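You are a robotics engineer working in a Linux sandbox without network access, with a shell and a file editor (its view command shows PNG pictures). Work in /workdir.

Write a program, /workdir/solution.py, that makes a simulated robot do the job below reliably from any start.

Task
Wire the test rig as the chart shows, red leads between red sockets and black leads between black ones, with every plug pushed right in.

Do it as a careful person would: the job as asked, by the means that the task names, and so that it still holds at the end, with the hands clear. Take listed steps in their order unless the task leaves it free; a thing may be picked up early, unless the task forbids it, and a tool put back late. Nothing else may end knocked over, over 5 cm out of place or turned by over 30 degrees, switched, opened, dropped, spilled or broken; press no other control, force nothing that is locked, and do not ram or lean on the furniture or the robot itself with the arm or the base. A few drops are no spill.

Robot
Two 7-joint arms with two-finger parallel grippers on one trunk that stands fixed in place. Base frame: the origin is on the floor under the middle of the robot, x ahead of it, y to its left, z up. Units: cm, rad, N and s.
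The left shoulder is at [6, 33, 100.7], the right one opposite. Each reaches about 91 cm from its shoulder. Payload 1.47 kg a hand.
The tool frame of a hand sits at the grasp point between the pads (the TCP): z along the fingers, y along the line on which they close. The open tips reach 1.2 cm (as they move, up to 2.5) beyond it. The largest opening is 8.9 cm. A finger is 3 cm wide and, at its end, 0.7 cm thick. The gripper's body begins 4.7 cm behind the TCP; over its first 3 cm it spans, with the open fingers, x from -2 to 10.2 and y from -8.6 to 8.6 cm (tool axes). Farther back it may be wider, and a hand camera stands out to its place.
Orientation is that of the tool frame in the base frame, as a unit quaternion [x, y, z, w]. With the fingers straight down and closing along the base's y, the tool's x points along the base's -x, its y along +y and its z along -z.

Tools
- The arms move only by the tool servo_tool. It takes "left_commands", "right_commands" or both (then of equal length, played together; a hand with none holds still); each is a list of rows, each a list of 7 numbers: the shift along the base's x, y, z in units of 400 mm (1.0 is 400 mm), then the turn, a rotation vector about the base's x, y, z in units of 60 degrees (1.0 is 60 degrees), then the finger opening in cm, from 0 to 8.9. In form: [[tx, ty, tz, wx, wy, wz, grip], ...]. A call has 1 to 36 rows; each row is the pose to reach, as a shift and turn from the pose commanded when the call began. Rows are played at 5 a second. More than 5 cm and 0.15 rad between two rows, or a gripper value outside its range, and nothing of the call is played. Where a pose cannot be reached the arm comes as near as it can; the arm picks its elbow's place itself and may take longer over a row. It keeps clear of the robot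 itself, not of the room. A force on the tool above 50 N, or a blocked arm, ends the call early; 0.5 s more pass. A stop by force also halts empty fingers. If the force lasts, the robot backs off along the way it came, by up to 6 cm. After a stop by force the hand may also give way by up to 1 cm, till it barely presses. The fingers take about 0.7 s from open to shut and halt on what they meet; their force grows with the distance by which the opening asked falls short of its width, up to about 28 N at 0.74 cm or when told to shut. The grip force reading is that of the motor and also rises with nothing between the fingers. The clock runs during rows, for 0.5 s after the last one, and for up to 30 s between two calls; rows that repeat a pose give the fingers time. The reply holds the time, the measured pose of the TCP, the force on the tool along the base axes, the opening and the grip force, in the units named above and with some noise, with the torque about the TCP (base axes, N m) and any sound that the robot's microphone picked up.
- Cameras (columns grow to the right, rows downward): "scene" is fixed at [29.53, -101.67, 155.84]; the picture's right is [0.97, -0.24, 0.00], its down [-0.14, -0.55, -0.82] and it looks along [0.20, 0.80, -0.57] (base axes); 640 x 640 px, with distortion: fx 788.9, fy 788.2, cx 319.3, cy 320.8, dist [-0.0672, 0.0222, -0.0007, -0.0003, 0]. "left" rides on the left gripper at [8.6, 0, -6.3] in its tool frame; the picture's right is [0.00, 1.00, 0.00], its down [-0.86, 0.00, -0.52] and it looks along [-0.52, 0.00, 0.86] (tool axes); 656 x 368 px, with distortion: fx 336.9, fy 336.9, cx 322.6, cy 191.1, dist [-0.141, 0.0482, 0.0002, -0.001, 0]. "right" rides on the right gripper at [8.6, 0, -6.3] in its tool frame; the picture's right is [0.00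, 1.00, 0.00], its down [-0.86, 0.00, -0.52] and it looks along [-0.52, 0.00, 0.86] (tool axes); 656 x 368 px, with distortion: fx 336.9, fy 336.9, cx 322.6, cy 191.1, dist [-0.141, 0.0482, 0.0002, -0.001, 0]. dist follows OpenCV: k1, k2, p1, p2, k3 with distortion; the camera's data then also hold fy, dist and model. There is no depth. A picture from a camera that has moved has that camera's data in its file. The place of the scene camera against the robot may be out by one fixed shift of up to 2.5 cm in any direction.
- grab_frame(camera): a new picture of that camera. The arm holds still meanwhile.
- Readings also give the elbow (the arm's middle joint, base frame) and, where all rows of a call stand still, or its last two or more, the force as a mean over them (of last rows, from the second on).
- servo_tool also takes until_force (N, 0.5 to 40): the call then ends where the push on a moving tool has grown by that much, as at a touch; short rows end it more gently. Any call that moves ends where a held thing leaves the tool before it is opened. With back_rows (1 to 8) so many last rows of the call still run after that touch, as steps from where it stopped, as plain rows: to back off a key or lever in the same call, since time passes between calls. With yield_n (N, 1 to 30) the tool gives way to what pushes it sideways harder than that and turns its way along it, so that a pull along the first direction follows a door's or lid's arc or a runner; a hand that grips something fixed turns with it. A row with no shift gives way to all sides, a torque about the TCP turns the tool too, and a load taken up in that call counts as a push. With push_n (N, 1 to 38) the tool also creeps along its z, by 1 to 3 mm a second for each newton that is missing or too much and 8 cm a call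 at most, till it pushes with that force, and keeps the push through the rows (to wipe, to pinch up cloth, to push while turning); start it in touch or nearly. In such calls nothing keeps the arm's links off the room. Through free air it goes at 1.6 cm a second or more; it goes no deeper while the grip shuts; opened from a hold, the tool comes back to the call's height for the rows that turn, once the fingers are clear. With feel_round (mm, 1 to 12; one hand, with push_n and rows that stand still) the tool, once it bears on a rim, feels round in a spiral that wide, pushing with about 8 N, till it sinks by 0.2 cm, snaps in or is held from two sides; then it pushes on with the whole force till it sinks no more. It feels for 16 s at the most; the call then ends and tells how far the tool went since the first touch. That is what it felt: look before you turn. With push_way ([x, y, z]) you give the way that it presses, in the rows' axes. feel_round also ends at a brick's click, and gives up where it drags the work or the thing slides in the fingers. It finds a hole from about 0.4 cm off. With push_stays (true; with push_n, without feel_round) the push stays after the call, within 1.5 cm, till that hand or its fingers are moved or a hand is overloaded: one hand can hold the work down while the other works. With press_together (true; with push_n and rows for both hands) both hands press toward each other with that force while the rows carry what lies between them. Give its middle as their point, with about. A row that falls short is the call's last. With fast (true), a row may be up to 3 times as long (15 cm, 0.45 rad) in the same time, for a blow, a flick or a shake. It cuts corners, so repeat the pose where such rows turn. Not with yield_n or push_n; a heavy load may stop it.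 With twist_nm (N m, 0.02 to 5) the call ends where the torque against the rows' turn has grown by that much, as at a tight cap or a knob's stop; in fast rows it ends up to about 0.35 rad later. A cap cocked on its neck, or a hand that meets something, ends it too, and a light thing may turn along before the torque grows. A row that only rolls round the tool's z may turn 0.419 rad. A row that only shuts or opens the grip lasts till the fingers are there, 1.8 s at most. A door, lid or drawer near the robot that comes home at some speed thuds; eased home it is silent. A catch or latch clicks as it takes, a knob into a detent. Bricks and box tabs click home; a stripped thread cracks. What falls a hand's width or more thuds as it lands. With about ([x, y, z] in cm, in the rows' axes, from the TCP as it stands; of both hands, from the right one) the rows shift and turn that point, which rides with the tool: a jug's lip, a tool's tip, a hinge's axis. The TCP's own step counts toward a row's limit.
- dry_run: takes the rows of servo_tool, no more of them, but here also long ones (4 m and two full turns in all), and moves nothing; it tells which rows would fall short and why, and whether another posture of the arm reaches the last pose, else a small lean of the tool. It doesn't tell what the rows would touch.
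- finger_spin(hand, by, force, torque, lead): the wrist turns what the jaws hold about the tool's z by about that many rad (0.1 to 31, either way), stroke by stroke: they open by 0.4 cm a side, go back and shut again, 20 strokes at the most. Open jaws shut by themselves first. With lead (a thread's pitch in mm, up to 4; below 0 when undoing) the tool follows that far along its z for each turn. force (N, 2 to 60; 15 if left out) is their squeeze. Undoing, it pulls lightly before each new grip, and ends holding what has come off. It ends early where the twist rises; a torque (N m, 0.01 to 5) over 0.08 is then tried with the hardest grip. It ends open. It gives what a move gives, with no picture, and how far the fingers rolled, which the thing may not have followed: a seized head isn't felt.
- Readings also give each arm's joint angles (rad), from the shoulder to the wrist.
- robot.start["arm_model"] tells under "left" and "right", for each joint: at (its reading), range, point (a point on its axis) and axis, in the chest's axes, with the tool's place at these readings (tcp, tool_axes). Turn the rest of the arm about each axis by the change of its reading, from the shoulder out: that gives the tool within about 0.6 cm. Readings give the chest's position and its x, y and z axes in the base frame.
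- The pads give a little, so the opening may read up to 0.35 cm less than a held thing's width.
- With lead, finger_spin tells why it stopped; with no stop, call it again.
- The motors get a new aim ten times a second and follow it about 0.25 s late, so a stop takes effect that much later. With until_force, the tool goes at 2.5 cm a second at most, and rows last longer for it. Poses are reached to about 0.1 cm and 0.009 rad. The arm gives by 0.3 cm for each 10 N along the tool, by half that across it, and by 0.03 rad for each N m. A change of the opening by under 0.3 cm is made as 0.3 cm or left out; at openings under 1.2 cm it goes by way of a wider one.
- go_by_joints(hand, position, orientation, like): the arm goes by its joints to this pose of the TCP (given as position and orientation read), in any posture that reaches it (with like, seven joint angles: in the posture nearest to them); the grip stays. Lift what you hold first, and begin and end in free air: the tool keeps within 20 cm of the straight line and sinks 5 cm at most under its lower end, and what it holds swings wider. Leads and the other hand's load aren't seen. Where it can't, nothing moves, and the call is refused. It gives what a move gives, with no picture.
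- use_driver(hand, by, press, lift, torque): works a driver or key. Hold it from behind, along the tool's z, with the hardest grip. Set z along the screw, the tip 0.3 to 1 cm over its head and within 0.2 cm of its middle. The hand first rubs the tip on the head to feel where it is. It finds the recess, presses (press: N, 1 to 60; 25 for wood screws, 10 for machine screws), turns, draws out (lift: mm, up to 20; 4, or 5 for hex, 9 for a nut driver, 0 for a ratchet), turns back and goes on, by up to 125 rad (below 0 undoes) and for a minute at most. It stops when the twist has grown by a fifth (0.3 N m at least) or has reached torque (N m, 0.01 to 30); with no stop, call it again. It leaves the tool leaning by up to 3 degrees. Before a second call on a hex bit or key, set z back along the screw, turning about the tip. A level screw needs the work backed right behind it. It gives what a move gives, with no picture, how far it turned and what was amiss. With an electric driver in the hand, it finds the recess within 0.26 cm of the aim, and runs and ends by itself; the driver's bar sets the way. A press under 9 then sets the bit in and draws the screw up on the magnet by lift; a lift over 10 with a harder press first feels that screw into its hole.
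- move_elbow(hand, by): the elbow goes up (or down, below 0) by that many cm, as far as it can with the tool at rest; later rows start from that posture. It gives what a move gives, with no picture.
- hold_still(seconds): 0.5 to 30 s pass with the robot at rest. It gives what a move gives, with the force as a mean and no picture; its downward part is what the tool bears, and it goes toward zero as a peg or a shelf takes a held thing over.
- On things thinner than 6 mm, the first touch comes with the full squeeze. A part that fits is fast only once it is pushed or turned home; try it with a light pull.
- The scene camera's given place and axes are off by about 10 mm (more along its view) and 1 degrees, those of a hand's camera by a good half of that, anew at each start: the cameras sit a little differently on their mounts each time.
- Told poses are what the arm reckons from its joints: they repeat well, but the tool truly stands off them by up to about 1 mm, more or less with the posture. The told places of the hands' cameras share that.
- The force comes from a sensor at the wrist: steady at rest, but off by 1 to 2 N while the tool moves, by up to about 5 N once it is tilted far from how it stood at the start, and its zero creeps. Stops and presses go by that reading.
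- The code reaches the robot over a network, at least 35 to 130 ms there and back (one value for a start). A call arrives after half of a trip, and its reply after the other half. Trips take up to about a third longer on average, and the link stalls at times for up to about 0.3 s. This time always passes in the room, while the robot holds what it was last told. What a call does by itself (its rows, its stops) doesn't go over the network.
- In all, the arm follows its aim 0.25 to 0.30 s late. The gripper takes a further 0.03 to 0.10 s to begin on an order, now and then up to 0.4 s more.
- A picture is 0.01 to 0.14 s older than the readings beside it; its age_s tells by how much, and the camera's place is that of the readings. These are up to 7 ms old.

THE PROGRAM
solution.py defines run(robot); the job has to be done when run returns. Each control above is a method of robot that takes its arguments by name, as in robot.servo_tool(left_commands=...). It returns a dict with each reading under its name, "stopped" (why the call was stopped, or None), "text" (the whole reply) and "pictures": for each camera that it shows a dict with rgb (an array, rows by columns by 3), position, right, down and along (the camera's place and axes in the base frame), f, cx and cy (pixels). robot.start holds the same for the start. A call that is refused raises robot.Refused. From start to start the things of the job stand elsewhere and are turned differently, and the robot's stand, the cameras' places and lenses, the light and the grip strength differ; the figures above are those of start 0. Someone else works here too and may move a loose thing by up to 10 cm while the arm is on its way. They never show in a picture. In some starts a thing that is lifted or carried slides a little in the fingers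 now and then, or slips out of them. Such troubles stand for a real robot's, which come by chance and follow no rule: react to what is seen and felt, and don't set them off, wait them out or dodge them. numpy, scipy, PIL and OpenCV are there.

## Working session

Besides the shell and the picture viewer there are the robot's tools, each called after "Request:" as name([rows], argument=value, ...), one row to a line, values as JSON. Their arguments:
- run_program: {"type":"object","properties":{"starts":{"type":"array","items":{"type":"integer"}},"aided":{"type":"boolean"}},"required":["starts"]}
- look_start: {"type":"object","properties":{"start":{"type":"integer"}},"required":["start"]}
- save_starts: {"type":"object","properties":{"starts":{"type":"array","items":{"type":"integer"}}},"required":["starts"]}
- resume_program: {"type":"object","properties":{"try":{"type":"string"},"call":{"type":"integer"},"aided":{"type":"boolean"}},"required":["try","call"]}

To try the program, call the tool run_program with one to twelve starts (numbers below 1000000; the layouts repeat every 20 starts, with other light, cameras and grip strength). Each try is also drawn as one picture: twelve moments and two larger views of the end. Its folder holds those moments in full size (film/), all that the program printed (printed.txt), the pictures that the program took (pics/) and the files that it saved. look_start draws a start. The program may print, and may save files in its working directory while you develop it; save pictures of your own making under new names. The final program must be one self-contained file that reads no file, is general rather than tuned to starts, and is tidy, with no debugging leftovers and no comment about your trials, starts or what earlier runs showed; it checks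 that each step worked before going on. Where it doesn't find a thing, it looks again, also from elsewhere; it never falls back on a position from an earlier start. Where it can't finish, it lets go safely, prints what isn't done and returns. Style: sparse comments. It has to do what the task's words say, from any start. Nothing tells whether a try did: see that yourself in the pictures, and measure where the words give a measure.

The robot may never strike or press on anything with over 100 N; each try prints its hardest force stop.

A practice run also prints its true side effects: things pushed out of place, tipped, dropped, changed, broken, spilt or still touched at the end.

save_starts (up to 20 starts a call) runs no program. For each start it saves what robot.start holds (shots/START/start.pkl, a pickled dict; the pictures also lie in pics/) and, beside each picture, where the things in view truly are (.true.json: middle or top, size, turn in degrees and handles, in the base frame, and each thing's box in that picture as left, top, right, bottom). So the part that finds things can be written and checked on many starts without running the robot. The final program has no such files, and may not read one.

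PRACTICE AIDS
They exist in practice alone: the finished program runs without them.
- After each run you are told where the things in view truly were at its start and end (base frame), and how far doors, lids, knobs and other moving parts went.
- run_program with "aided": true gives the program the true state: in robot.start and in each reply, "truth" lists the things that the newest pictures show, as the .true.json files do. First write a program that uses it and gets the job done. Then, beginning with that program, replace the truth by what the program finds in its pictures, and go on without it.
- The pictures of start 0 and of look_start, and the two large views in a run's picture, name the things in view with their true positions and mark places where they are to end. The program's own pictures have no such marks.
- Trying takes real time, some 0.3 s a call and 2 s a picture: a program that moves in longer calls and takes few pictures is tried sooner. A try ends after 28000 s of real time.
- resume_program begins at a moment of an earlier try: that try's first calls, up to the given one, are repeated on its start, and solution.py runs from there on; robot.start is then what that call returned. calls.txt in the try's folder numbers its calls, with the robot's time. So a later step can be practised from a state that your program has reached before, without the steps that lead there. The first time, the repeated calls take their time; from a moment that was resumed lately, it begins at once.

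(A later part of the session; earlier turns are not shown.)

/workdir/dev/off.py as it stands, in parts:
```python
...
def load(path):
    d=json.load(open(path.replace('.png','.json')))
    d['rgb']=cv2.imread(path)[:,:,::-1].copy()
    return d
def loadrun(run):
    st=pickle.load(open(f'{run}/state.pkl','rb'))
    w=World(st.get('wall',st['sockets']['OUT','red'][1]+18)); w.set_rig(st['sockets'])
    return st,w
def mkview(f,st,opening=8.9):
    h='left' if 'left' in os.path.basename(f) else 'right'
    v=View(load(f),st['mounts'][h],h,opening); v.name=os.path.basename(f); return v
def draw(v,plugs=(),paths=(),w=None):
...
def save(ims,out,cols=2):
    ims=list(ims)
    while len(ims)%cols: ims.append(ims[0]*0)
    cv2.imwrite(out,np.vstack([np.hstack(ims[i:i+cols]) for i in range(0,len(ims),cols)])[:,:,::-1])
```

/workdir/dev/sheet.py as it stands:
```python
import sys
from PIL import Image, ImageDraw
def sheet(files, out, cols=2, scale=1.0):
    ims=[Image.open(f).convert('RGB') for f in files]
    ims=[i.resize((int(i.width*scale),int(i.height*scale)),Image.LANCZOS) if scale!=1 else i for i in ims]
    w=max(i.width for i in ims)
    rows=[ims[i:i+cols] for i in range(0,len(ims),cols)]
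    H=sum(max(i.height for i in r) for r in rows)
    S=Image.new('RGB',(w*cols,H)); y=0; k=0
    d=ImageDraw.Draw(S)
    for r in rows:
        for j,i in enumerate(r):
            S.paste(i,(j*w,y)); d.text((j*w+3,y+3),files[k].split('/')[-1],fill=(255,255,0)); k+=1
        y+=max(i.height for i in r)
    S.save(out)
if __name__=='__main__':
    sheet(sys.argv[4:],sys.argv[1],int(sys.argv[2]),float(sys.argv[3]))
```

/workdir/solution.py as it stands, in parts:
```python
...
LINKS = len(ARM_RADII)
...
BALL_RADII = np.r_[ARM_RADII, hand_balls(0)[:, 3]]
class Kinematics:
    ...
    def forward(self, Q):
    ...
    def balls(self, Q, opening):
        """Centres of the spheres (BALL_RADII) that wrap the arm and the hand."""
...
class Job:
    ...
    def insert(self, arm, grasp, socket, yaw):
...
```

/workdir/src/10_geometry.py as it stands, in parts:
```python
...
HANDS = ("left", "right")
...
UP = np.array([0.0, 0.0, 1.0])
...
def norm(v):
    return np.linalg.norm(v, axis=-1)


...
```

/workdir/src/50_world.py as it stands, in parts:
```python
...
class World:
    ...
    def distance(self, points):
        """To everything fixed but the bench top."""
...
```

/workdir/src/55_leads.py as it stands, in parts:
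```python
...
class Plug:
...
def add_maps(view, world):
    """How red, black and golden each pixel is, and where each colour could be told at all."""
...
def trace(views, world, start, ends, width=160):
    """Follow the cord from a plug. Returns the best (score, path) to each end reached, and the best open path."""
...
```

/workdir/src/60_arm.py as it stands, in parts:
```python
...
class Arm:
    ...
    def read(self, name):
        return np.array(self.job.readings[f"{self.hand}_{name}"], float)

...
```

View /workdir/runs/008_start5/seen01.jpg

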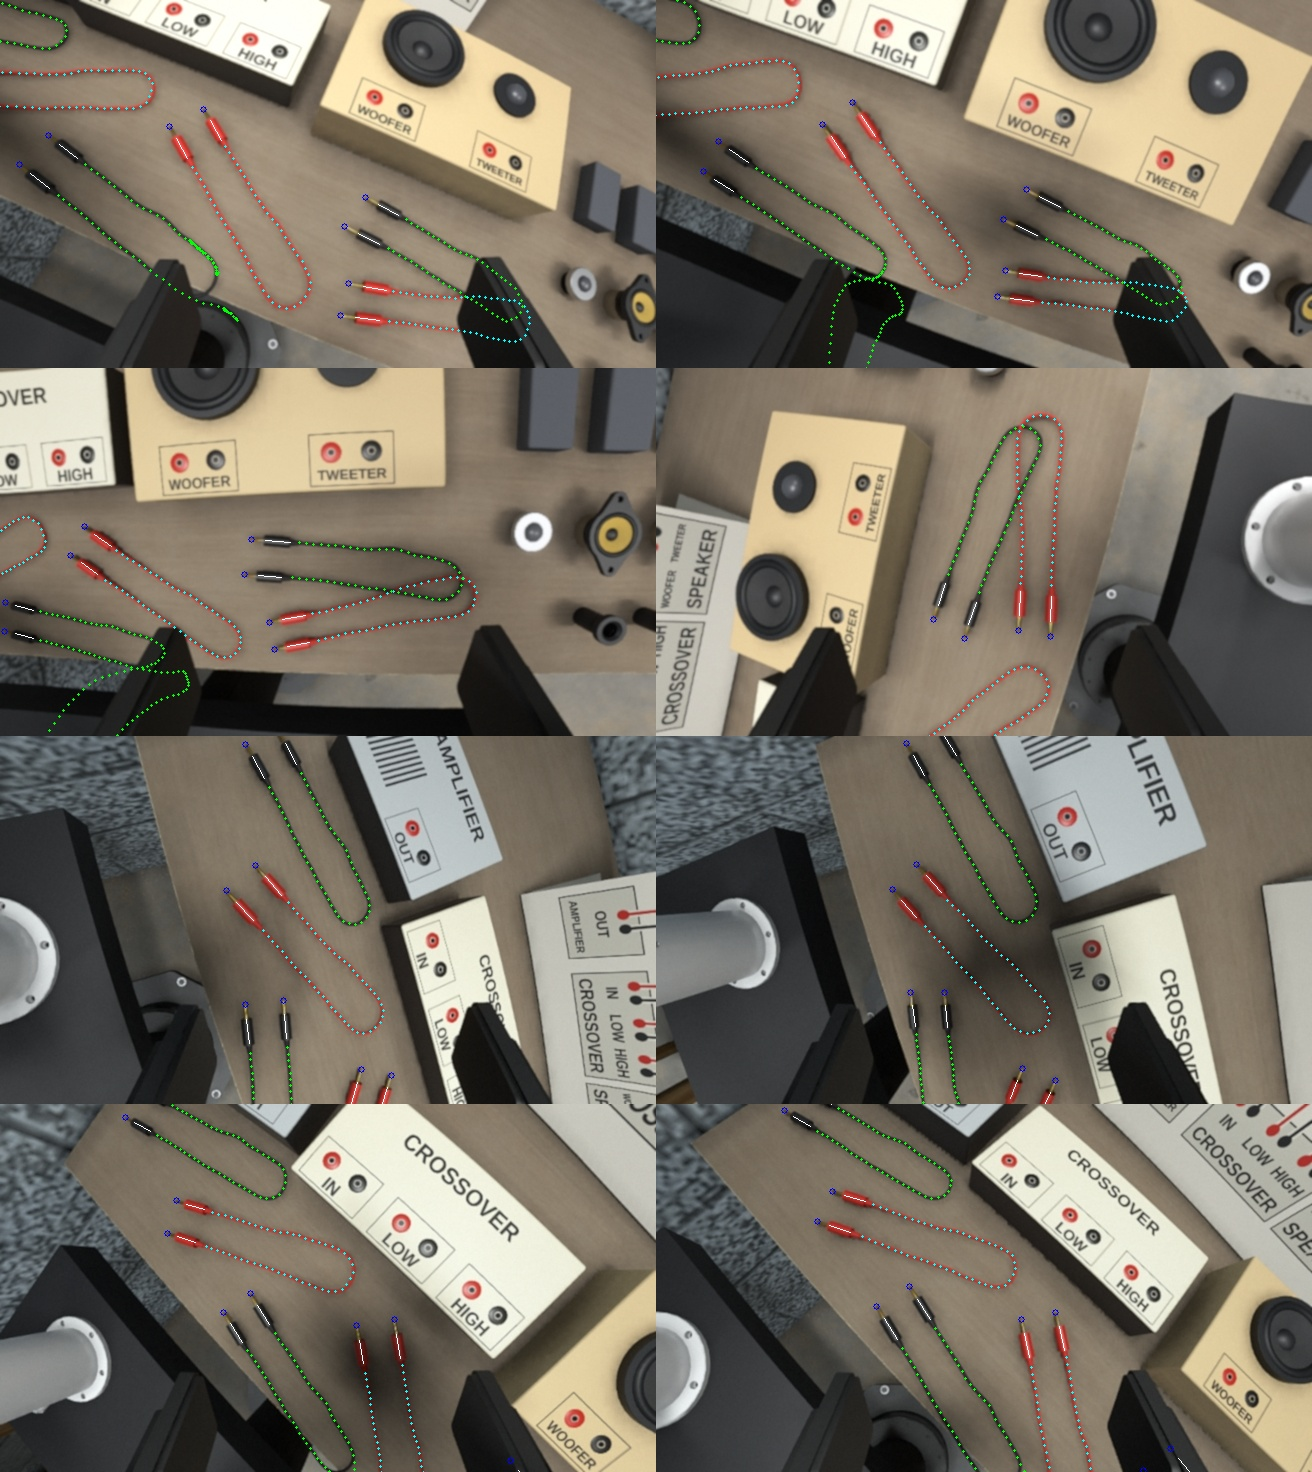

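```bash
cd /workdir && cat dev/off.py; ls shots | head -3; cat > /tmp/a.py <<'E'
import sys,pickle,numpy as np
sys.path.insert(0,'/workdir')
from solution import *
st=pickle.load(open('/workdir/shots/2/start.pkl','rb'))
k=Kinematics(st['arm_model']['right'],np.array(st['chest position']))
q=np.array([1.11,1.21,-0.32,1.34,-1.4,1.51,2.52])
p,R,pts,ax=k.forward(q)
print(p,R[0]); print(pts[0]); print(ax[0])
b=k.balls(q,1.3)[0]
for i in range(LINKS+13): print(i,b[i],BALL_RADII[i],'bottom',round(b[i,2]-BALL_RADII[i],1))
E
python3 /tmp/a.py; grep -h 'leant' runs/008*/log.txt | cut -c1-60,100-400 | head
```

```text
import glob,pickle,time,json,sys,os
for f in sorted(glob.glob('/workdir/src/*.py')): exec(compile(open(f).read(),f,'exec'))
np.set_printoptions(precision=2,suppress=True,linewidth=200)
def load(path):
    d=json.load(open(path.replace('.png','.json')))
    d['rgb']=cv2.imread(path)[:,:,::-1].copy()
    return d
def loadrun(run):
    st=pickle.load(open(f'{run}/state.pkl','rb'))
    w=World(st.get('wall',st['sockets']['OUT','red'][1]+18)); w.set_rig(st['sockets'])
    return st,w
def mkview(f,st,opening=8.9):
    h='left' if 'left' in os.path.basename(f) else 'right'
    v=View(load(f),st['mounts'][h],h,opening); v.name=os.path.basename(f); return v
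def draw(v,plugs=(),paths=(),w=None):
    im=v.rgb.copy()
    P=lambda x:np.clip(v.project(np.array(x))[0],-2000,2000).round().astype(np.int32)
    for k,p in enumerate(paths):
        if p is not None and len(p):
            uv=P(p); uv=uv[uv[:,0]>-900]
            if len(uv): cv2.polylines(im,[uv],False,[(0,255,255),(0,255,0),(255,0,255),(255,255,0),(80,120,255),(255,160,0)][k%6],1)
    for p in plugs:
        a=P([p.centre-p.axis*1.35,p.centre+p.axis*1.35,p.tip])
        if (a>-900).all():
            cv2.line(im,tuple(a[0]),tuple(a[1]),(0,255,0),1); cv2.circle(im,tuple(a[2]),3,(0,0,255),1)
            cv2.putText(im,'%.2f'%p.score,tuple(a[2]+4),0,0.35,(255,255,255))
    if w:
        for m,ax,lo,hi in w.boxes:
            for z in (0,lo[2]):
                uv=P(m+np.array([[lo[0],lo[1],z],[hi[0],lo[1],z],[hi[0],hi[1],z],[lo[0],hi[1],z]])@ax.T)
                for q in uv: cv2.circle(im,tuple(q),2,(0,255,255),-1)
    cv2.putText(im,getattr(v,'name',''),(3,12),0,0.4,(255,255,0))
    return im
def save(ims,out,cols=2):
    ims=list(ims)
    while len(ims)%cols: ims.append(ims[0]*0)
    cv2.imwrite(out,np.vstack([np.hstack(ims[i:i+cols]) for i in range(0,len(ims),cols)])[:,:,::-1])
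0
1
10
[[62.93 -2.11 81.43]] [[-0.13 -0.63  0.77]
 [ 0.08 -0.78 -0.62]
 [ 0.99 -0.02  0.15]]
[[  6.   -32.99 100.71]
 [  6.   -32.99 100.71]
 [ 18.19  -8.44 111.06]
 [ 20.45  -7.6  106.4 ]
 [ 40.44  10.36  83.79]
 [ 40.44  10.36  83.79]
 [ 51.45   7.24  79.2 ]]
[[ 0.    0.    1.  ]
 [-0.9   0.44  0.  ]
 [ 0.42  0.84  0.35]
 [-0.8   0.52 -0.29]
 [ 0.51  0.35 -0.78]
 [-0.44 -0.68 -0.59]
 [ 0.77 -0.62  0.15]]
0 [ 12.09 -20.71 105.88] 6.5 bottom 99.4
1 [ 15.75 -13.35 108.99] 6.5 bottom 102.5
2 [ 14.44  -3.69 104.19] 5.5 bottom 98.7
3 [ 22.85  -9.16 107.28] 5.5 bottom 101.8
4 [ 22.03   3.23 104.26] 5.5 bottom 98.8
5 [ 27.07   1.31 104.17] 5.0 bottom 99.2
6 [30.15  3.4  99.46] 5.0 bottom 94.5
7 [33.24  5.49 94.76] 5.0 bottom 89.8
8 [36.84  7.92 89.27] 4.8 bottom 84.5
9 [40.44 10.36 83.79] 4.4 bottom 79.4
10 [38.69  7.64 81.43] 4.4 bottom 77.0
11 [42.19 13.07 86.14] 4.4 bottom 81.7
12 [43.99 13.3  77.75] 4.4 bottom 73.3
13 [47.82 10.18 78.49] 4.4 bottom 74.1
14 [51.43  7.25 79.19] 4.2 bottom 75.0
15 [53.49  3.51 79.76] 3.4 bottom 76.4
16 [55.5   6.   79.82] 3.4 bottom 76.4
17 [56.07  3.29 89.01] 2.0 bottom 87.0
18 [54.4   4.71 85.45] 0.9 bottom 84.5
19 [59.1   4.23 80.72] 2.5 bottom 78.2
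20 [57.53  2.28 80.68] 2.5 bottom 78.2
21 [55.95  0.34 80.64] 2.5 bottom 78.1
22 [61.39  4.33 79.39] 0.9 bottom 78.5
23 [56.36 -1.89 79.26] 0.9 bottom 78.4
24 [61.    4.58 82.45] 0.9 bottom 81.6
25 [55.97 -1.64 82.32] 0.9 bottom 81.4
26 [57.17  3.44 75.99] 1.4 bottom 74.6
  #472 servo left n8 {'push_n': 25, 'feel_round': 4} t1118.3, -1.5, 5.0] w1.23 q[ 0.84  1.14 -0.36  1.78  1.37 -1.05 -0.16]  stopped in row 8 (left hand): the arm was blocked (forearm on something outside); the commanded pose is now th ['the left forearm leant on something, up to 53 N', 'heard: snap']
  #473 servo left n1  t1119.3 real1304 p[65.66, 25.9, 82.4] -0.36  1.78  1.37 -1.05 -0.17]   ['the left forearm leant on something, up to 14 N']
  #474 servo left n7 {'until_force': 6} t1126.7 real1309 p[5w1.92 q[ 1.    0.73 -0.31  2.05  1.5  -1.16 -0.36]   ['the left forearm leant on something, up to 14 N']
  #498 servo right n8 {'push_n': 33} t1189.7 real1382 p[63.12 q[ 1.11  1.21 -0.32  1.34 -1.4   1.51  2.52]  stopped in row 5 (right hand): the arm was blocked (hand on something outside); the commanded pose is now the  ['the right wrist leant on something, up to 52 N']
  #499 servo right n7 {'until_force': 3} t1190.3 real1383 p[w1.2 q[ 1.1   1.21 -0.32  1.34 -1.4   1.51  2.52]  stopped in row 1 (right hand): the force on the tool changed by as much as was asked; the commanded pose now l ['the right wrist leant on something, up to 5 N']
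```

```bash
cd /workdir && for r in 2 5; do grep -B1 '^HELD' runs/008_start$r/log.txt | grep look | awk '{print $4}' | tr '\n' ' '; echo; done; awk '/^FIRST \[-0.92/,0' runs/008_start5/log.txt | grep -v '^      \|look\|go_by' | cut -c1-150 | head -12; python3 dev/sheet.py v/a.png 3 0.75 $(grep -B1 '^HELD' runs/008_start5/log.txt | grep look | awk '{print "runs/008_start5/pics/"$4}' | head -12)
```

```text
043_left.png 164_left.png 192_left.png 221_right.png 395_left.png 430_left.png 456_left.png 517_left.png 543_right.png 570_right.png 598_right.png 631_right.png 659_right.png 688_right.png 690_right.png 719_right.png 721_right.png 749_right.png 751_right.png 780_right.png 782_right.png 808_right.png 810_right.png 838_right.png 840_right.png 
050_left.png 079_left.png 108_left.png 141_left.png 201_left.png 394_right.png 439_right.png 441_right.png 484_right.png 486_right.png 631_right.png 659_right.png 705_right.png 707_right.png 
FIRST [-0.92 -0.29  2.29]
  #575 servo right n1 {'until_force': 12} t1628.9 real1932 p[46.6, 21.34, 89.0] F[-3.4, 1.0, 0.8] w1.25 q[ 0.79  0.61  0.4   1.93 -2.23  1.12  2.49]  
  #576 servo right n28 {'until_force': 10} t1638.9 real1948 p[38.23, 15.1, 77.92] F[0.1, 0.9, 0.7] w1.25 q[ 0.27  0.7   0.73  1.91 -0.57  0.6   2.88] 
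  #577 servo right n4 {'until_force': 3} t1640.6 real1950 p[38.09, 15.22, 76.94] F[-0.1, 1.1, 1.1] w1.25 q[ 0.34  0.69  0.66  1.92 -0.52  0.56  2.85] 
  #578 servo right n1  t1641.6 real1951 p[38.16, 15.17, 76.91] F[-0.3, 0.8, 0.9] w2.61 q[ 0.34  0.69  0.66  1.92 -0.52  0.56  2.85]   
  #579 servo right n6 {'until_force': 8} t1648.3 real1956 p[38.13, 14.41, 92.06] F[0.1, 1.0, 0.8] w2.61 q[ 0.17  0.41  0.87  1.86 -0.26  0.87  2.69]  
OUT-IN, red: the plug met something before it reached its socket
  #580 servo right n1  t1649.8 real1956 p[38.13, 14.41, 92.06] F[-0.1, 0.7, 0.8] w8.87 q[ 0.17  0.41  0.87  1.86 -0.26  0.87  2.69]   
  #581 servo right n15  t1653.5 real1958 p[28.76, 19.23, 100.57] F[-1.8, 0.2, 0.2] w8.87 q[ 0.71  0.37  0.87  1.75 -1.11  1.41  1.89]   
  #583 servo right n5  t1656.2 real1960 p[40.55, 17.76, 102.23] F[-0.9, 1.4, 0.9] w8.87 q[ 0.2   0.42  1.02  1.64 -0.66  1.08  0.99]   
  #585 servo right n4  t1658.8 real1963 p[40.25, 2.66, 102.32] F[-1.2, 0.9, 1.1] w8.87 q[-0.12 -0.27  0.94  2.15  0.01  0.85  0.84]   
ARCH black LOW [] NOT FOLLOWED
```

View /workdir/v/a.png

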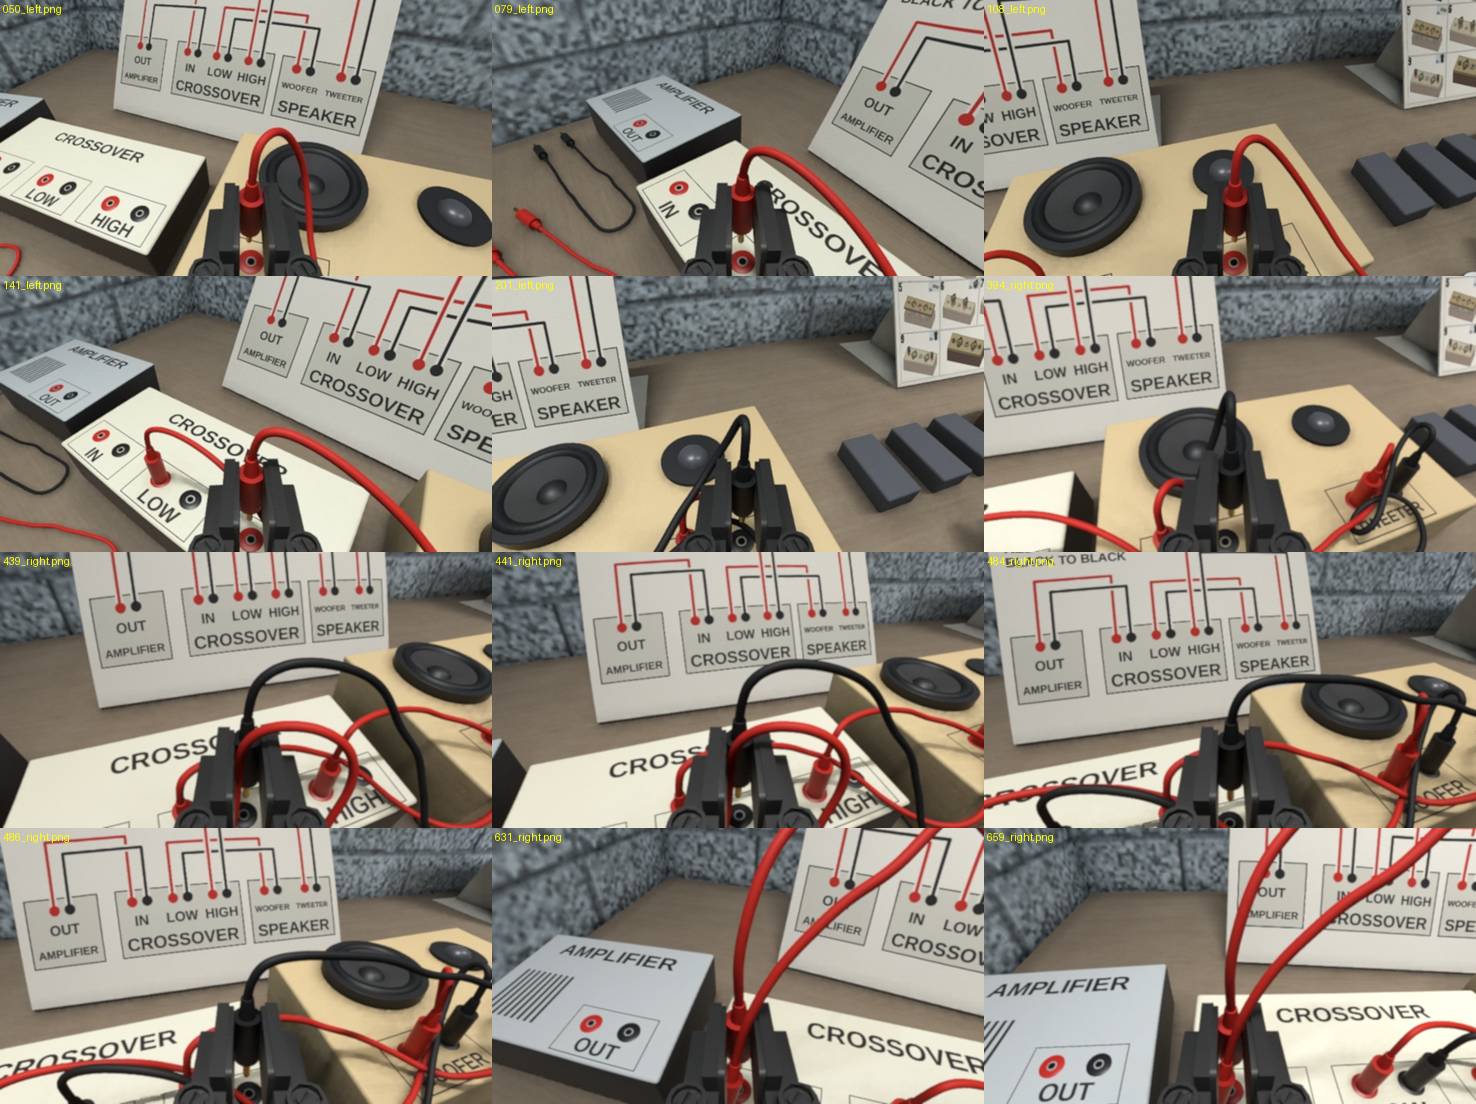

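```bash
cd /workdir && sed -n '/^PLAN/,/^PUSHED/p' runs/008_start2/log.txt | head -22 | cut -c1-200; cat > solution.py <<'E'
import numpy as np
from scipy.spatial.transform import Rotation as Ro
def run(robot):
    h='left'; r=robot.start
    p0=np.array(r[h+'_position']); R0=Ro.from_quat(r[h+'_orientation'])
    def go(d,n=1,**k):
        rows=[[0,0,d*(i+1)/n/40,0,0,0,0] for i in range(n)]
        r=robot.servo_tool(left_commands=rows,**k)
        w=(Ro.from_quat(r[h+'_orientation'])*R0.inv()).as_rotvec()
        print(d,k,np.round(np.array(r[h+'_position'])-p0,2),np.round(w,3),r[h+'_contact_force'],r[h+'_moment'],r[h+'_gripper_width'],(r['stopped'] or '')[17:60],[l for l in r['text'].split('\n') if l.startswith('heard') or 'leant' in l])
        return r
    for i in range(12): go(-0.2)
    for i in range(14): go(0.2)
    go(-2.6,13,until_force=18)
    go(0)
    go(1.5,8)
    go(-1.5,8,until_force=4)
    go(0,8,push_n=14,push_way=[0,0,-1],feel_round=4)
    go(0)
E
```

```text
PLAN WOOFER r[54.35 12.28 74.7 ][-0.05  1.   -0.04]0.87 left cost 1.53 grasp 0.00 style [0.   0.18 3.   0.57] yaw -1.03 swing 0
  #22 servo left n1  t60.1 real99 p[44.32, 11.5, 100.49] F[-2.4, -1.2, 0.9] w2.96 q[-0.5  -0.87  1.15  2.5   0.23  0.62  0.9 ]   
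  #23 go_by left n0  t61.7 real100 p[46.05, 5.91, 112.86] F[-2.3, -2.5, 0.5] w2.96 q[ 0.03 -0.53  0.51  2.31  0.28  0.62  0.32] dq 0.01  
  #24 go_by left n0  t63.1 real101 p[54.59, 7.46, 110.76] F[-1.4, -2.4, 0.5] w2.96 q[ 0.52 -0.19 -0.09  2.11  0.36  0.62 -0.27] dq 0.02  
  #25 go_by left n0  t64.5 real103 p[55.15, 8.92, 93.12] F[-0.5, -0.7, 0.1] w2.96 q[ 0.99  0.22 -0.63  1.98  0.42  0.86 -0.84] dq 0.02  
  #26 go_by left n0  t65.8 real104 p[54.32, 11.79, 87.94] F[0.1, 0.4, 0.0] w2.96 q[ 1.36  0.58 -1.05  1.85  0.41  1.07 -1.36] dq 0.06  
  #27 look left 034_left.png
  #28 servo left n3 {'until_force': 5} t69.5 real107 p[54.41, 11.62, 80.31] F[-0.3, 1.0, 0.0] w2.96 q[ 1.27  0.7  -0.93  1.89  0.53  0.94 -1.41]   
  #29 look left 036_left.png
NEAR r[54.35 12.28 74.7 ][-0.05  1.   -0.04]0.87 -> r[54.34 12.31 74.64][-0.06  1.   -0.01]0.96
  #30 servo left n8 {'until_force': 3} t73.2 real111 p[54.47, 11.35, 76.72] F[-0.1, 0.4, 0.5] w2.96 q[ 1.24  0.78 -0.87  1.88  0.55  0.88 -1.39]  stopped in row 8 (left hand): the force on the tool ch
TOUCH True [-0.11  0.08  1.  ]
  #31 servo left n1  t73.9 real112 p[54.45, 11.36, 76.82] F[-0.1, 0.5, 0.2] w2.96 q[ 1.25  0.78 -0.87  1.88  0.55  0.88 -1.39]   
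  #32 servo left n1  t75.1 real114 p[54.44, 11.36, 76.82] F[-0.1, 0.3, 0.2] w1.27 q[ 1.25  0.78 -0.87  1.88  0.55  0.88 -1.39]   
  #33 servo left n24 {'until_force': 10} t93.2 real146 p[65.91, -14.0, 88.76] F[-2.5, -4.7, -0.1] w1.27 q[ 0.9   0.79 -0.42  1.64  2.51  0.86 -2.46]   
  #34 look left 043_left.png
HELD [-0.02 -0.08 -0.  ] [-0.99  0.    0.17] 0.01 [0.91 0.77 0.73] [ 0.08 -0.03  0.  ] 1.11
  #35 servo left n19 {'until_force': 4} t97.1 real154 p[65.88, -13.94, 85.27] F[-2.2, -4.8, 1.4] w1.27 q[ 0.88  0.87 -0.4   1.63  2.58  0.93 -2.52]  stopped in row 14 (left hand): the force on the too
FIRST [-0.01 -0.   -0.5 ]
  #36 servo left n8 {'push_n': 25, 'feel_round': 4} t100.3 real161 p[65.89, -13.95, 84.01] F[-1.6, -5.7, 0.7] w1.23 q[ 0.87  0.9  -0.39  1.62  2.61  0.95 -2.56]  stopped in row 8 (left hand): it sank 
PUSHED 1.76 True
PLAN WOOFER b[45.3   3.19 74.7 ][-0.01  1.    0.  ]0.90 left cost 1.19 grasp 0.00 style [0.   0.18 3.   0.57] yaw 0.17 swing 0
```

Request:
resume_program(try="008_start2", call=35, aided=true)

```text
start 2: the program ran to its end; ended at 133 s after 32 calls; force stops 0; side effects: rig red lead2 a is still touched; picture: runs/009_start2/film.png
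truly, at the start (base frame, cm): red test lead middle [44.7, 21.1, 74.3]; red banana plug middle [44.9, 33.7, 74.6], turned 133.0 degrees; red banana plug middle [49.0, 32.9, 74.6], turned 168.0 degrees; black test lead middle [53.4, 24.3, 74.3]; black banana plug middle [54.0, 37.0, 74.6], turned 166.0 degrees; black banana plug middle [58.1, 36.1, 74.6], turned 167.0 degrees; red test lead middle [57.2, 0.3, 74.3]; red banana plug middle [54.4, 12.6, 74.6], turned 145.0 degrees; red banana plug middle [58.6, 12.9, 74.6], turned -178.0 degrees; black test lead middle [47.5, -8.9, 74.3]; black banana plug middle [45.3, 3.6, 74.6], turned 35.0 degrees; black banana plug middle [49.5, 3.5, 74.6], turned -179.0 degrees; red test lead middle [42.2, -31.3, 74.3]; red banana plug middle [43.3, -18.4, 74.6], turned -14.0 degrees; red banana plug middle [47.9, -20.3, 74.6], turned -16.0 degrees; black test lead middle [57.6, -29.0, 74.3]
truly, at the end (base frame, cm): red test lead middle [44.7, 21.1, 74.3]; red banana plug middle [44.9, 33.7, 74.6], turned 133.0 degrees; red banana plug middle [49.0, 32.9, 74.6], turned 168.0 degrees; black test lead middle [53.4, 24.3, 74.3]; black banana plug middle [54.0, 37.0, 74.6], turned 166.0 degrees; black banana plug middle [58.1, 36.1, 74.6], turned 167.0 degrees; red test lead middle [61.9, -11.8, 78.5]; red banana plug middle [67.0, -15.7, 82.8], turned -50.0 degrees; red banana plug middle [60.9, 5.8, 74.7], turned -174.0 degrees; black test lead middle [47.5, -8.9, 74.3]; black banana plug middle [45.3, 3.6, 74.6], turned 35.0 degrees; black banana plug middle [49.5, 3.5, 74.6], turned -179.0 degrees; red test lead middle [42.2, -31.3, 74.3]; red banana plug middle [43.3, -18.4, 74.6], turned -14.0 degrees; red banana plug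 middle [47.9, -20.3, 74.6], turned -16.0 degrees; black test lead middle [57.6, -29.0, 74.3]
0.79] [-0.011 -0.002 -0.003] [-6.2, -1.9, 13.0] [0.03, -0.02, 0.68] 1.23  []
-0.2 {} [ 0.03  0.   -0.8 ] [-0.012 -0.003 -0.002] [-7.5, -0.7, 14.5] [0.0, -0.04, 0.65] 1.23  []
-0.2 {} [ 0.07 -0.11 -0.84] [-0.017 -0.007 -0.002] [-6.6, -1.7, 15.3] [-0.07, -0.08, 0.67] 1.27  []
-0.2 {} [ 0.07 -0.1  -0.85] [-0.018 -0.008 -0.003] [-7.4, -1.1, 16.9] [-0.08, -0.06, 0.67] 1.27  []
0.2 {} [ 0.07 -0.11 -0.85] [-0.018 -0.008 -0.003] [-6.6, -1.7, 15.6] [-0.1, -0.1, 0.67] 1.27  []
0.2 {} [ 0.07 -0.11 -0.85] [-0.016 -0.005 -0.003] [-5.3, -2.7, 13.3] [-0.1, -0.12, 0.68] 1.27  []
0.2 {} [ 0.07 -0.12 -0.85] [-0.014 -0.005 -0.001] [-4.0, -4.0, 10.8] [-0.12, -0.17, 0.71] 1.27  []
0.2 {} [ 0.07 -0.12 -0.84] [-0.013 -0.004 -0.002] [-2.8, -4.7, 8.5] [-0.12, -0.18, 0.7] 1.27  []
0.2 {} [ 0.07 -0.13 -0.84] [-0.012 -0.003  0.   ] [-1.7, -5.7, 6.2] [-0.13, -0.22, 0.73] 1.27  []
0.2 {} [ 0.08 -0.13 -0.84] [-0.012 -0.003  0.   ] [-0.2, -6.7, 3.8] [-0.16, -0.26, 0.71] 1.27  []
0.2 {} [ 0.08 -0.14 -0.83] [-0.009 -0.001 -0.001] [1.0, -7.6, 1.4] [-0.16, -0.29, 0.73] 1.27  []
0.2 {} [ 0.07 -0.14 -0.83] [-0.007  0.001  0.002] [2.1, -8.6, -0.9] [-0.14, -0.31, 0.76] 1.27  []
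0.2 {} [ 0.07 -0.15 -0.82] [-0.004  0.002  0.002] [3.4, -9.4, -3.3] [-0.13, -0.32, 0.76] 1.27  []
0.2 {} [ 0.08 -0.15 -0.78] [-0.002  0.002  0.003] [4.1, -10.0, -4.5] [-0.05, -0.29, 0.78] 1.27  []
0.2 {} [ 0.07 -0.18 -0.48] [0.002 0.006 0.002] [4.1, -9.8, -3.6] [-0.02, -0.26, 0.76] 1.27  []
0.2 {} [ 0.07 -0.18 -0.29] [0.002 0.006 0.002] [3.8, -9.8, -4.0] [-0.01, -0.26, 0.76] 1.27  []
0.2 {} [ 0.07 -0.16  0.07] [-0.001  0.001  0.001] [-0.8, -6.3, 0.4] [0.06, -0.17, 0.81] 1.27  []
0.2 {} [-0.03 -0.08  0.42] [ 0.001  0.008 -0.   ] [0.1, -7.5, 0.3] [-0.09, -0.21, 0.69] 1.27  []
-2.6 {'until_force': 18} [ 0.09 -0.11 -1.26] [-0.013 -0.002 -0.005] [-6.0, -3.3, 11.6] [-0.05, -0.08, 0.69] 1.27  ['heard: snap']
0 {} [ 0.09 -0.11 -1.26] [-0.013 -0.002 -0.005] [-5.8, -3.2, 11.5] [-0.04, -0.06, 0.67] 1.27  []
1.5 {} [ 0.1  -0.15 -1.22] [0.001 0.006 0.003] [5.6, -11.8, -6.6] [-0.01, -0.26, 0.78] 1.27  []
-1.5 {'until_force': 4} [ 0.08 -0.12 -1.23] [-0.008 -0.     0.002] [0.2, -7.9, 0.4] [0.03, -0.12, 0.71] 1.27 (left hand): the force on the tool changed  []
0 {'push_n': 14, 'push_way': [0, 0, -1], 'feel_round': 4} [ 0.06 -0.12 -1.26] [-0.007 -0.012 -0.007] [-1.7, -5.6, 1.0] [0.05, -0.03, 0.72] 1.27 (left hand): it sank and bears again, or is []
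0 {} [ 0.06 -0.12 -1.26] [-0.007 -0.012 -0.007] [-2.2, -4.9, 0.9] [0.08, 0.0, 0.7] 1.27  []
```

```bash
cd /workdir && head -11 runs/009_start2/printed.txt | cut -c1-150
```

```text
-0.2 {} [0.03 0.   0.03] [-0.     0.005 -0.   ] [-2.2, -4.6, 3.0] [0.1, -0.08, 0.71] 1.27  []
-0.2 {} [ 0.01  0.01 -0.03] [-0.003  0.003  0.002] [-1.9, -4.7, 4.4] [0.05, -0.1, 0.72] 1.27  []
-0.2 {} [ 0.    0.01 -0.14] [-0.004  0.002 -0.001] [-2.7, -3.8, 6.1] [0.07, -0.07, 0.67] 1.27  []
-0.2 {} [ 0.    0.01 -0.57] [-0.002  0.004  0.002] [-1.7, -5.0, 4.2] [0.08, -0.08, 0.72] 1.23  []
-0.2 {} [ 0.    0.01 -0.58] [-0.005  0.003  0.   ] [-2.5, -4.6, 5.4] [0.05, -0.09, 0.73] 1.23  []
-0.2 {} [ 0.03  0.04 -0.62] [-0.005  0.001  0.003] [-3.6, -3.8, 7.6] [0.06, -0.06, 0.71] 1.23  []
-0.2 {} [ 0.03  0.04 -0.66] [-0.006  0.     0.   ] [-4.4, -3.1, 9.1] [0.05, -0.04, 0.68] 1.23  []
-0.2 {} [ 0.    0.05 -0.74] [-0.008 -0.    -0.002] [-5.6, -2.2, 11.2] [0.05, -0.02, 0.69] 1.23  []
-0.2 {} [ 0.02  0.03 -0.79] [-0.011 -0.002 -0.003] [-6.2, -1.9, 13.0] [0.03, -0.02, 0.68] 1.23  []
-0.2 {} [ 0.03  0.   -0.8 ] [-0.012 -0.003 -0.002] [-7.5, -0.7, 14.5] [0.0, -0.04, 0.65] 1.23  []
-0.2 {} [ 0.07 -0.11 -0.84] [-0.017 -0.007 -0.002] [-6.6, -1.7, 15.3] [-0.07, -0.08, 0.67] 1.27  []
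```

```bash
cd /workdir && cat >> dev/off.py <<'E'
def looks(run,n):
    """Picture files that fed SEEN n."""
    L=open(f'{run}/log.txt').read().splitlines()
    i=[k for k,l in enumerate(L) if l.startswith(f'SEEN {n} ')][0]
    c=int(L[i].split()[3])
    return [f'{run}/pics/'+l.split()[-1] for l in L[:i] if ' look ' in l][-min(c,8):]
E
cat > /tmp/a.py <<'E'
exec(open('/workdir/dev/off.py').read())
for run,n,col,pa,pb in (('runs/008_start2',14,'black','LOW','WOOFER'),('runs/008_start5',3,'red','LOW','WOOFER'),('runs/008_start5',5,'red','HIGH','TWEETER'),('runs/008_start2',28,'red','OUT','IN')):
    st,w=loadrun(run)
    vs=[mkview(f,st) for f in looks(run,n)]
    for v in vs: add_maps(v,w)
    a,b=[Plug(col,st['sockets'][p,col]+1.4*UP,-UP) for p in (pa,pb)]
    for s,e in ((a,b),(b,a)):
        arr,path=trace(vs,w,s,[e])
        d=norm(path-e.tail); i=d.argmin()
        print(run,n,bool(arr),len(path),'closest',i*0.8,d[i].round(2),path[i]-e.tail, path[i]-path[i-1],'zmax',path[:,2].max().round(1), 'zmin', path[:,2].min().round(1))
E
python3 /tmp/a.py
```

```text
runs/008_start2 14 False 55 closest 35.2 1.57 [ 1.47  0.06 -0.53] [ 0.24 -0.2   0.74] zmax 91.6 zmin 78.8
runs/008_start2 14 False 43 closest 16.8 19.17 [ -1.87 -13.24  13.73] [-0.23  0.72  0.25] zmax 111.0 zmin 85.7
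runs/008_start5 3 False 50 closest 31.200000000000003 2.46 [ 0.07 -1.37 -2.04] [ 0.49 -0.54  0.33] zmax 88.8 zmin 80.3
runs/008_start5 3 False 42 closest 0.0 23.5 [ -1.02 -23.39   1.99] [ 18.86  -3.6  -25.68] zmax 111.4 zmin 85.7
runs/008_start5 5 False 45 closest 32.800000000000004 2.64 [-0.85 -0.22 -2.49] [ 0.47 -0.62 -0.18] zmax 86.4 zmin 82.6
runs/008_start5 5 False 33 closest 0.0 27.97 [ -0.73 -27.9    1.85] [  2.95  -4.36 -24.73] zmax 110.4 zmin 85.6
runs/008_start2 28 False 36 closest 5.6000000000000005 11.45 [ 1.33 10.32  4.79] [-0.26 -0.42  0.63] zmax 109.7 zmin 84.2
runs/008_start2 28 False 36 closest 0.8 13.48 [ -1.28 -13.42   0.26] [0.09 0.02 0.8 ] zmax 110.3 zmin 83.7
```

```bash
cd /workdir && cat > /tmp/a.py <<'E'
exec(open('/workdir/dev/off.py').read())
run,n,col,pa,pb='runs/008_start5',5,'red','HIGH','TWEETER'
st,w=loadrun(run)
vs=[mkview(f,st) for f in looks(run,n)]
for v in vs: add_maps(v,w)
pl=[Plug(col,st['sockets'][p,col]+1.4*UP,-UP) for p in ('LOW','HIGH','WOOFER','TWEETER')]
paths=[trace(vs,w,s,[])[1] for s in pl]
ims=[draw(v,pl,paths) for v in vs]
save(ims+[np.dstack([(v.cord_map[col]*255).astype(np.uint8)]*3) for v in vs[:2]],'v/a.png')
E
python3 /tmp/a.py
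```

```text
(no output)
```

View /workdir/v/a.png

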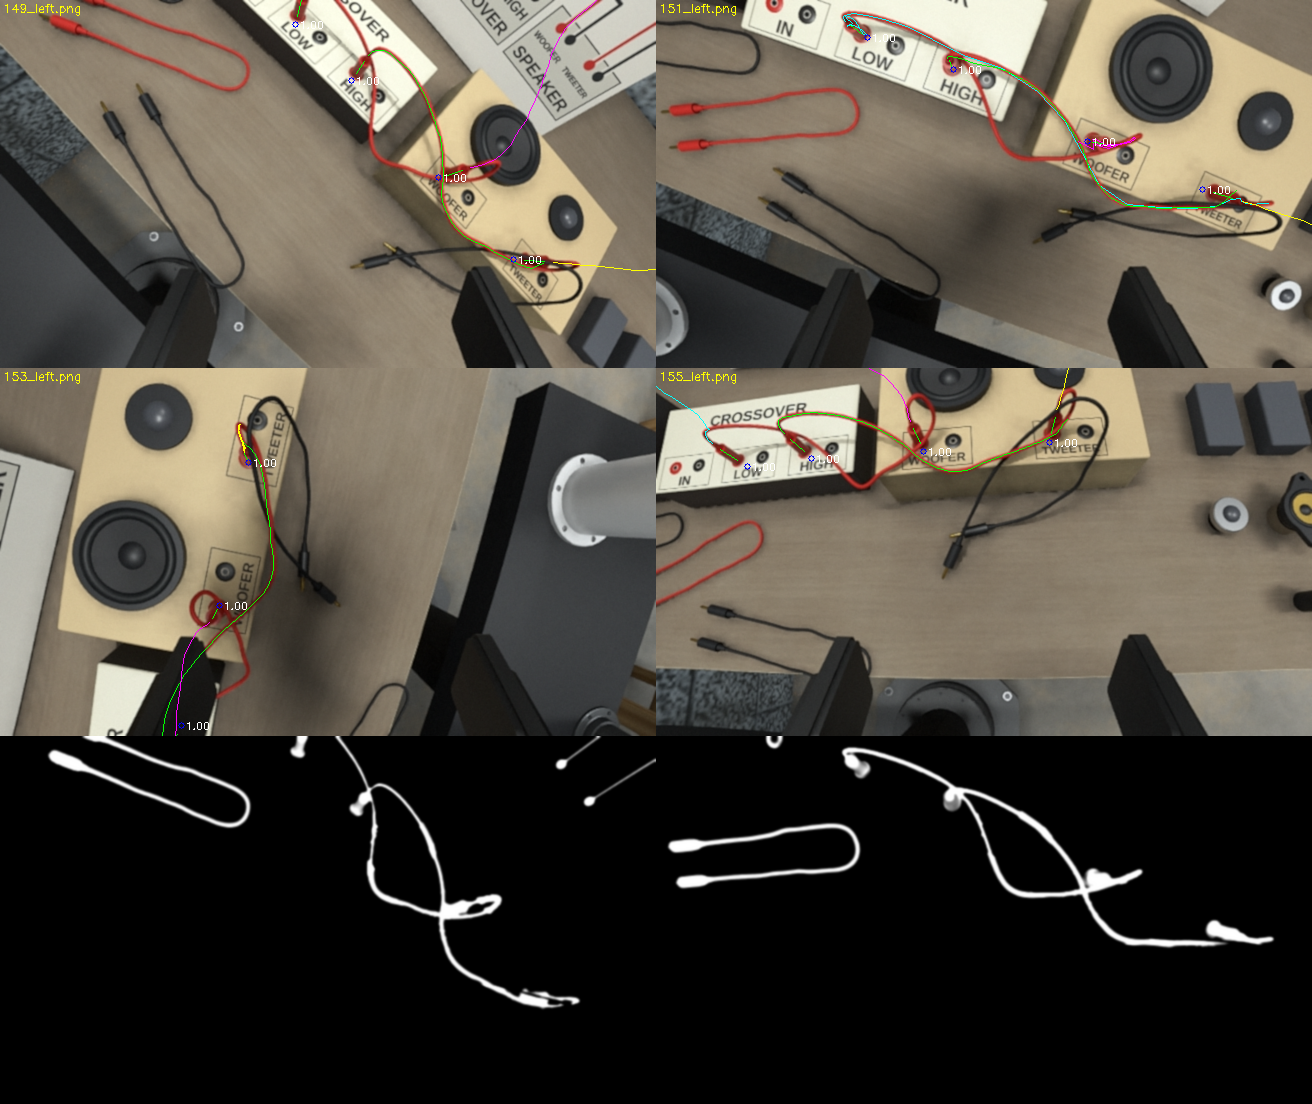

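```bash
cd /workdir && grep -A5 '#470 ' runs/008_start2/log.txt | cut -c1-190; cat > /tmp/a.py <<'E'
exec(open('/workdir/dev/off.py').read())
import re
st=pickle.load(open('/workdir/shots/2/start.pkl','rb'))
K={h:Kinematics(st['arm_model'][h],np.array(st['chest position'])) for h in HANDS}
for run in ('008_start2','008_start5'):
    s,w=loadrun('runs/'+run)
    prev=None
    for l in open(f'runs/{run}/log.txt'):
        m=re.search(r'#(\d+) servo (\w+) .* q\[(.*?)\]',l)
        if not m: continue
        q=np.array(m[3].split(),float); k=K[m[2]]
        if 'feel_round' in l:
            out=[]
            for qq in (prev,q):
                b=k.balls(qq,1.3)[0]; h=b[:LINKS,2]-BALL_RADII[:LINKS]-74; d=w.distance(b[:LINKS])-BALL_RADII[:LINKS]
                out.append('pitch %.2f bench %d:%.1f other %d:%.1f'%(k.forward(qq)[1][0][2,2],h.argmin(),h.min(),d.argmin(),d.min()))
            print(run,m[1],m[2],q,*out,'leant' in l,sep=' | ')
        prev=q
E
python3 /tmp/a.py | cut -c1-190 | head -32
```

```text
  #470 look left 517_left.png
HELD [0.15 0.06 0.19] [-0.98  0.    0.18] 0.0 [0.96 0.8  0.6 ] [0.08 0.   0.  ] 1.04
  #471 servo left n19 {'until_force': 4} t1115.3 real1297 p[65.64, 26.05, 83.63] F[-3.6, -1.6, 2.8] w1.23 q[ 0.84  1.08 -0.36  1.83  1.35 -1.02 -0.17]  stopped in row 14 (left hand): the for
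FIRST [ 0.05  0.07 -0.53]
  #472 servo left n8 {'push_n': 25, 'feel_round': 4} t1118.3 real1302 p[65.59, 25.98, 82.37] F[-6.8, -1.5, 5.0] w1.23 q[ 0.84  1.14 -0.36  1.78  1.37 -1.05 -0.16]  stopped in row 8 (left han
PUSHED 1.79 True
008_start2 | 36 | left | [ 0.87  0.9  -0.39  1.62  2.61  0.95 -2.56] | pitch -0.16 bench 13:9.9 other 13:6.0 | pitch -0.15 bench 13:8.4 other 13:4.9 | False
008_start2 | 140 | left | [ 0.84  1.23  0.3   1.01 -1.94  1.31  2.18] | pitch -0.16 bench 13:10.6 other 13:13.9 | pitch -0.14 bench 13:8.3 other 13:13.4 | False
008_start2 | 165 | left | [ 0.59  0.99  0.32  1.62 -1.91  1.65  2.54] | pitch -0.04 bench 13:5.5 other 13:10.6 | pitch -0.01 bench 13:3.8 other 13:9.9 | False
008_start2 | 191 | right | [ 0.6   0.81 -0.09  1.78 -1.48  1.45  2.58] | pitch -0.16 bench 13:10.1 other 13:7.5 | pitch -0.09 bench 13:6.9 other 13:5.1 | False
008_start2 | 356 | left | [ 1.19  0.87 -0.65  1.95 -1.6   0.9   2.77] | pitch -0.16 bench 13:7.9 other 13:11.2 | pitch -0.13 bench 13:5.7 other 13:10.7 | False
008_start2 | 389 | left | [ 1.29  1.22 -1.03  1.9  -1.04  0.68  2.56] | pitch -0.08 bench 13:6.6 other 13:6.0 | pitch -0.06 bench 13:5.1 other 13:5.1 | False
008_start2 | 414 | left | [ 0.78  0.77 -0.65  2.25  2.76  1.45 -2.65] | pitch -0.18 bench 13:9.1 other 13:12.0 | pitch -0.07 bench 13:4.8 other 13:10.9 | False
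008_start2 | 472 | left | [ 0.84  1.14 -0.36  1.78  1.37 -1.05 -0.16] | pitch -0.18 bench 10:1.5 other 11:10.7 | pitch -0.14 bench 10:-0.2 other 13:10.1 | True
008_start2 | 497 | right | [ 1.1   1.19 -0.32  1.36 -1.4   1.5   2.52] | pitch -0.02 bench 13:5.3 other 13:10.7 | pitch 0.14 bench 12:-0.1 other 13:9.8 | False
008_start2 | 523 | right | [-1.89 -1.19  2.23  2.36  0.79 -0.74  0.69] | pitch -0.20 bench 10:4.2 other 13:14.7 | pitch -0.21 bench 10:3.9 other 13:14.4 | False
008_start2 | 550 | right | [-0.43  0.52  0.7   2.44 -2.48  1.39  2.7 ] | pitch -0.14 bench 13:10.1 other 13:15.1 | pitch -0.15 bench 13:9.2 other 13:15.3 | False
008_start2 | 581 | right | [ 0.35  0.6  -0.62  2.38  2.48  1.55 -2.72] | pitch -0.05 bench 13:7.9 other 13:12.1 | pitch -0.03 bench 13:7.5 other 13:11.8 | False
008_start2 | 608 | right | [-1.4   1.41  1.17  2.45 -0.35 -0.58 -1.24] | pitch -0.25 bench 11:7.7 other 13:13.1 | pitch -0.24 bench 11:7.2 other 13:13.1 | False
008_start2 | 638 | right | [-1.41  1.42  1.14  2.43 -0.45 -0.58 -1.18] | pitch -0.22 bench 11:6.6 other 13:13.1 | pitch -0.21 bench 11:6.2 other 13:13.0 | False
008_start2 | 668 | right | [-1.38  1.29  1.16  2.44 -0.34 -0.55 -1.15] | pitch -0.30 bench 11:8.7 other 13:13.4 | pitch -0.29 bench 11:8.3 other 13:13.4 | False
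008_start2 | 697 | right | [-1.34  1.15  1.11  2.45 -0.38 -0.56 -0.98] | pitch -0.36 bench 11:9.3 other 13:14.1 | pitch -0.35 bench 11:9.0 other 13:14.0 | False
008_start2 | 727 | right | [-1.37  1.26  1.19  2.45 -0.21 -0.55 -1.21] | pitch -0.33 bench 11:10.1 other 13:13.5 | pitch -0.34 bench 11:9.5 other 13:13.5 | False
008_start2 | 755 | right | [-1.37  1.32  1.09  2.42 -0.52 -0.59 -1.04] | pitch -0.25 bench 11:6.5 other 13:13.2 | pitch -0.25 bench 11:6.1 other 13:13.1 | False
008_start2 | 784 | right | [-1.36  1.3   1.1   2.43 -0.49 -0.6  -1.04] | pitch -0.26 bench 11:7.0 other 13:13.3 | pitch -0.25 bench 11:6.6 other 13:13.3 | False
008_start5 | 41 | left | [ 1.25  0.82 -0.03  1.7  -1.46  1.46  2.52] | pitch -0.17 bench 13:10.0 other 3:12.9 | pitch -0.13 bench 13:8.4 other 3:12.4 | False
008_start5 | 64 | left | [ 1.19  0.83 -0.23  1.87 -1.11  1.56  2.67] | pitch -0.10 bench 13:6.7 other 13:4.7 | pitch -0.05 bench 13:4.4 other 13:3.9 | False
008_start5 | 88 | left | [ 1.07  0.85  0.13  1.74 -2.16  1.27  2.62] | pitch -0.18 bench 13:10.7 other 13:13.9 | pitch -0.05 bench 13:6.0 other 13:12.8 | False
008_start5 | 116 | left | [ 1.49  0.79 -0.47  1.95 -1.15  1.25  2.62] | pitch -0.14 bench 13:7.7 other 13:8.8 | pitch -0.15 bench 13:6.6 other 13:8.6 | False
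008_start5 | 168 | left | [ 1.17  0.89  0.03  1.57 -1.99  1.11  2.49] | pitch -0.20 bench 13:11.1 other 13:14.1 | pitch -0.13 bench 13:8.2 other 13:13.6 | False
008_start5 | 346 | right | [ 1.27  0.46 -0.28  2.51 -1.81  1.33  3.  ] | pitch -0.19 bench 13:10.4 other 2:12.7 | pitch -0.07 bench 13:6.5 other 2:10.4 | False
008_start5 | 391 | right | [ 1.32  0.9  -0.14  1.73 -1.55  1.42  2.62] | pitch -0.07 bench 13:5.8 other 2:6.6 | pitch -0.03 bench 13:3.9 other 2:6.6 | False
008_start5 | 434 | right | [ 0.98  0.77  0.18  2.03 -1.78  1.62  2.77] | pitch -0.08 bench 13:6.0 other 13:13.9 | pitch -0.01 bench 13:3.3 other 13:13.3 | False
008_start5 | 649 | right | [ 1.5   1.   -0.34  1.55 -1.63  1.16  2.57] | pitch -0.03 bench 13:5.5 other 2:2.9 | pitch -0.03 bench 13:5.0 other 2:2.9 | False
```

```bash
cd /workdir && cat > /tmp/exp.py <<'E'
import numpy as np
from scipy.spatial.transform import Rotation as Ro
def run(robot):
    h='left'; r=robot.start
    p0=np.array(r[h+'_position']); R0=Ro.from_quat(r[h+'_orientation'])
    def go(d,n=1,grip=0,**k):
        rows=[[0,0,d*(i+1)/n/40,0,0,0,grip] for i in range(n)]
        r=robot.servo_tool(left_commands=rows,**k)
        R=Ro.from_quat(r[h+'_orientation'])
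        w=(R0.inv()*R).as_rotvec()
        print(d,k,r['time'],np.round(np.array(r[h+'_position'])-p0,2),np.round(w,3),r[h+'_contact_force'],r[h+'_moment'],r[h+'_gripper_width'],(r['stopped'] or '')[17:300],[l for l in r['text'].split('\n') if l.startswith('heard') or 'leant' in l])
        return r
    ab=(R0.apply([0,0,2.0])+[0,0,-2.5]).tolist()
    D=[0,0,-1]
    STEPS
E
sed 's/STEPS/go(0); go(0,8,push_n=15,push_way=D,feel_round=4); go(0,8,push_n=25,push_way=D,feel_round=4); go(0,8,push_n=25,push_way=D,feel_round=4,about=ab); go(0,8,push_n=25,push_way=D,feel_round=1)/' /tmp/exp.py > solution.py
```

```text
(no output)
```

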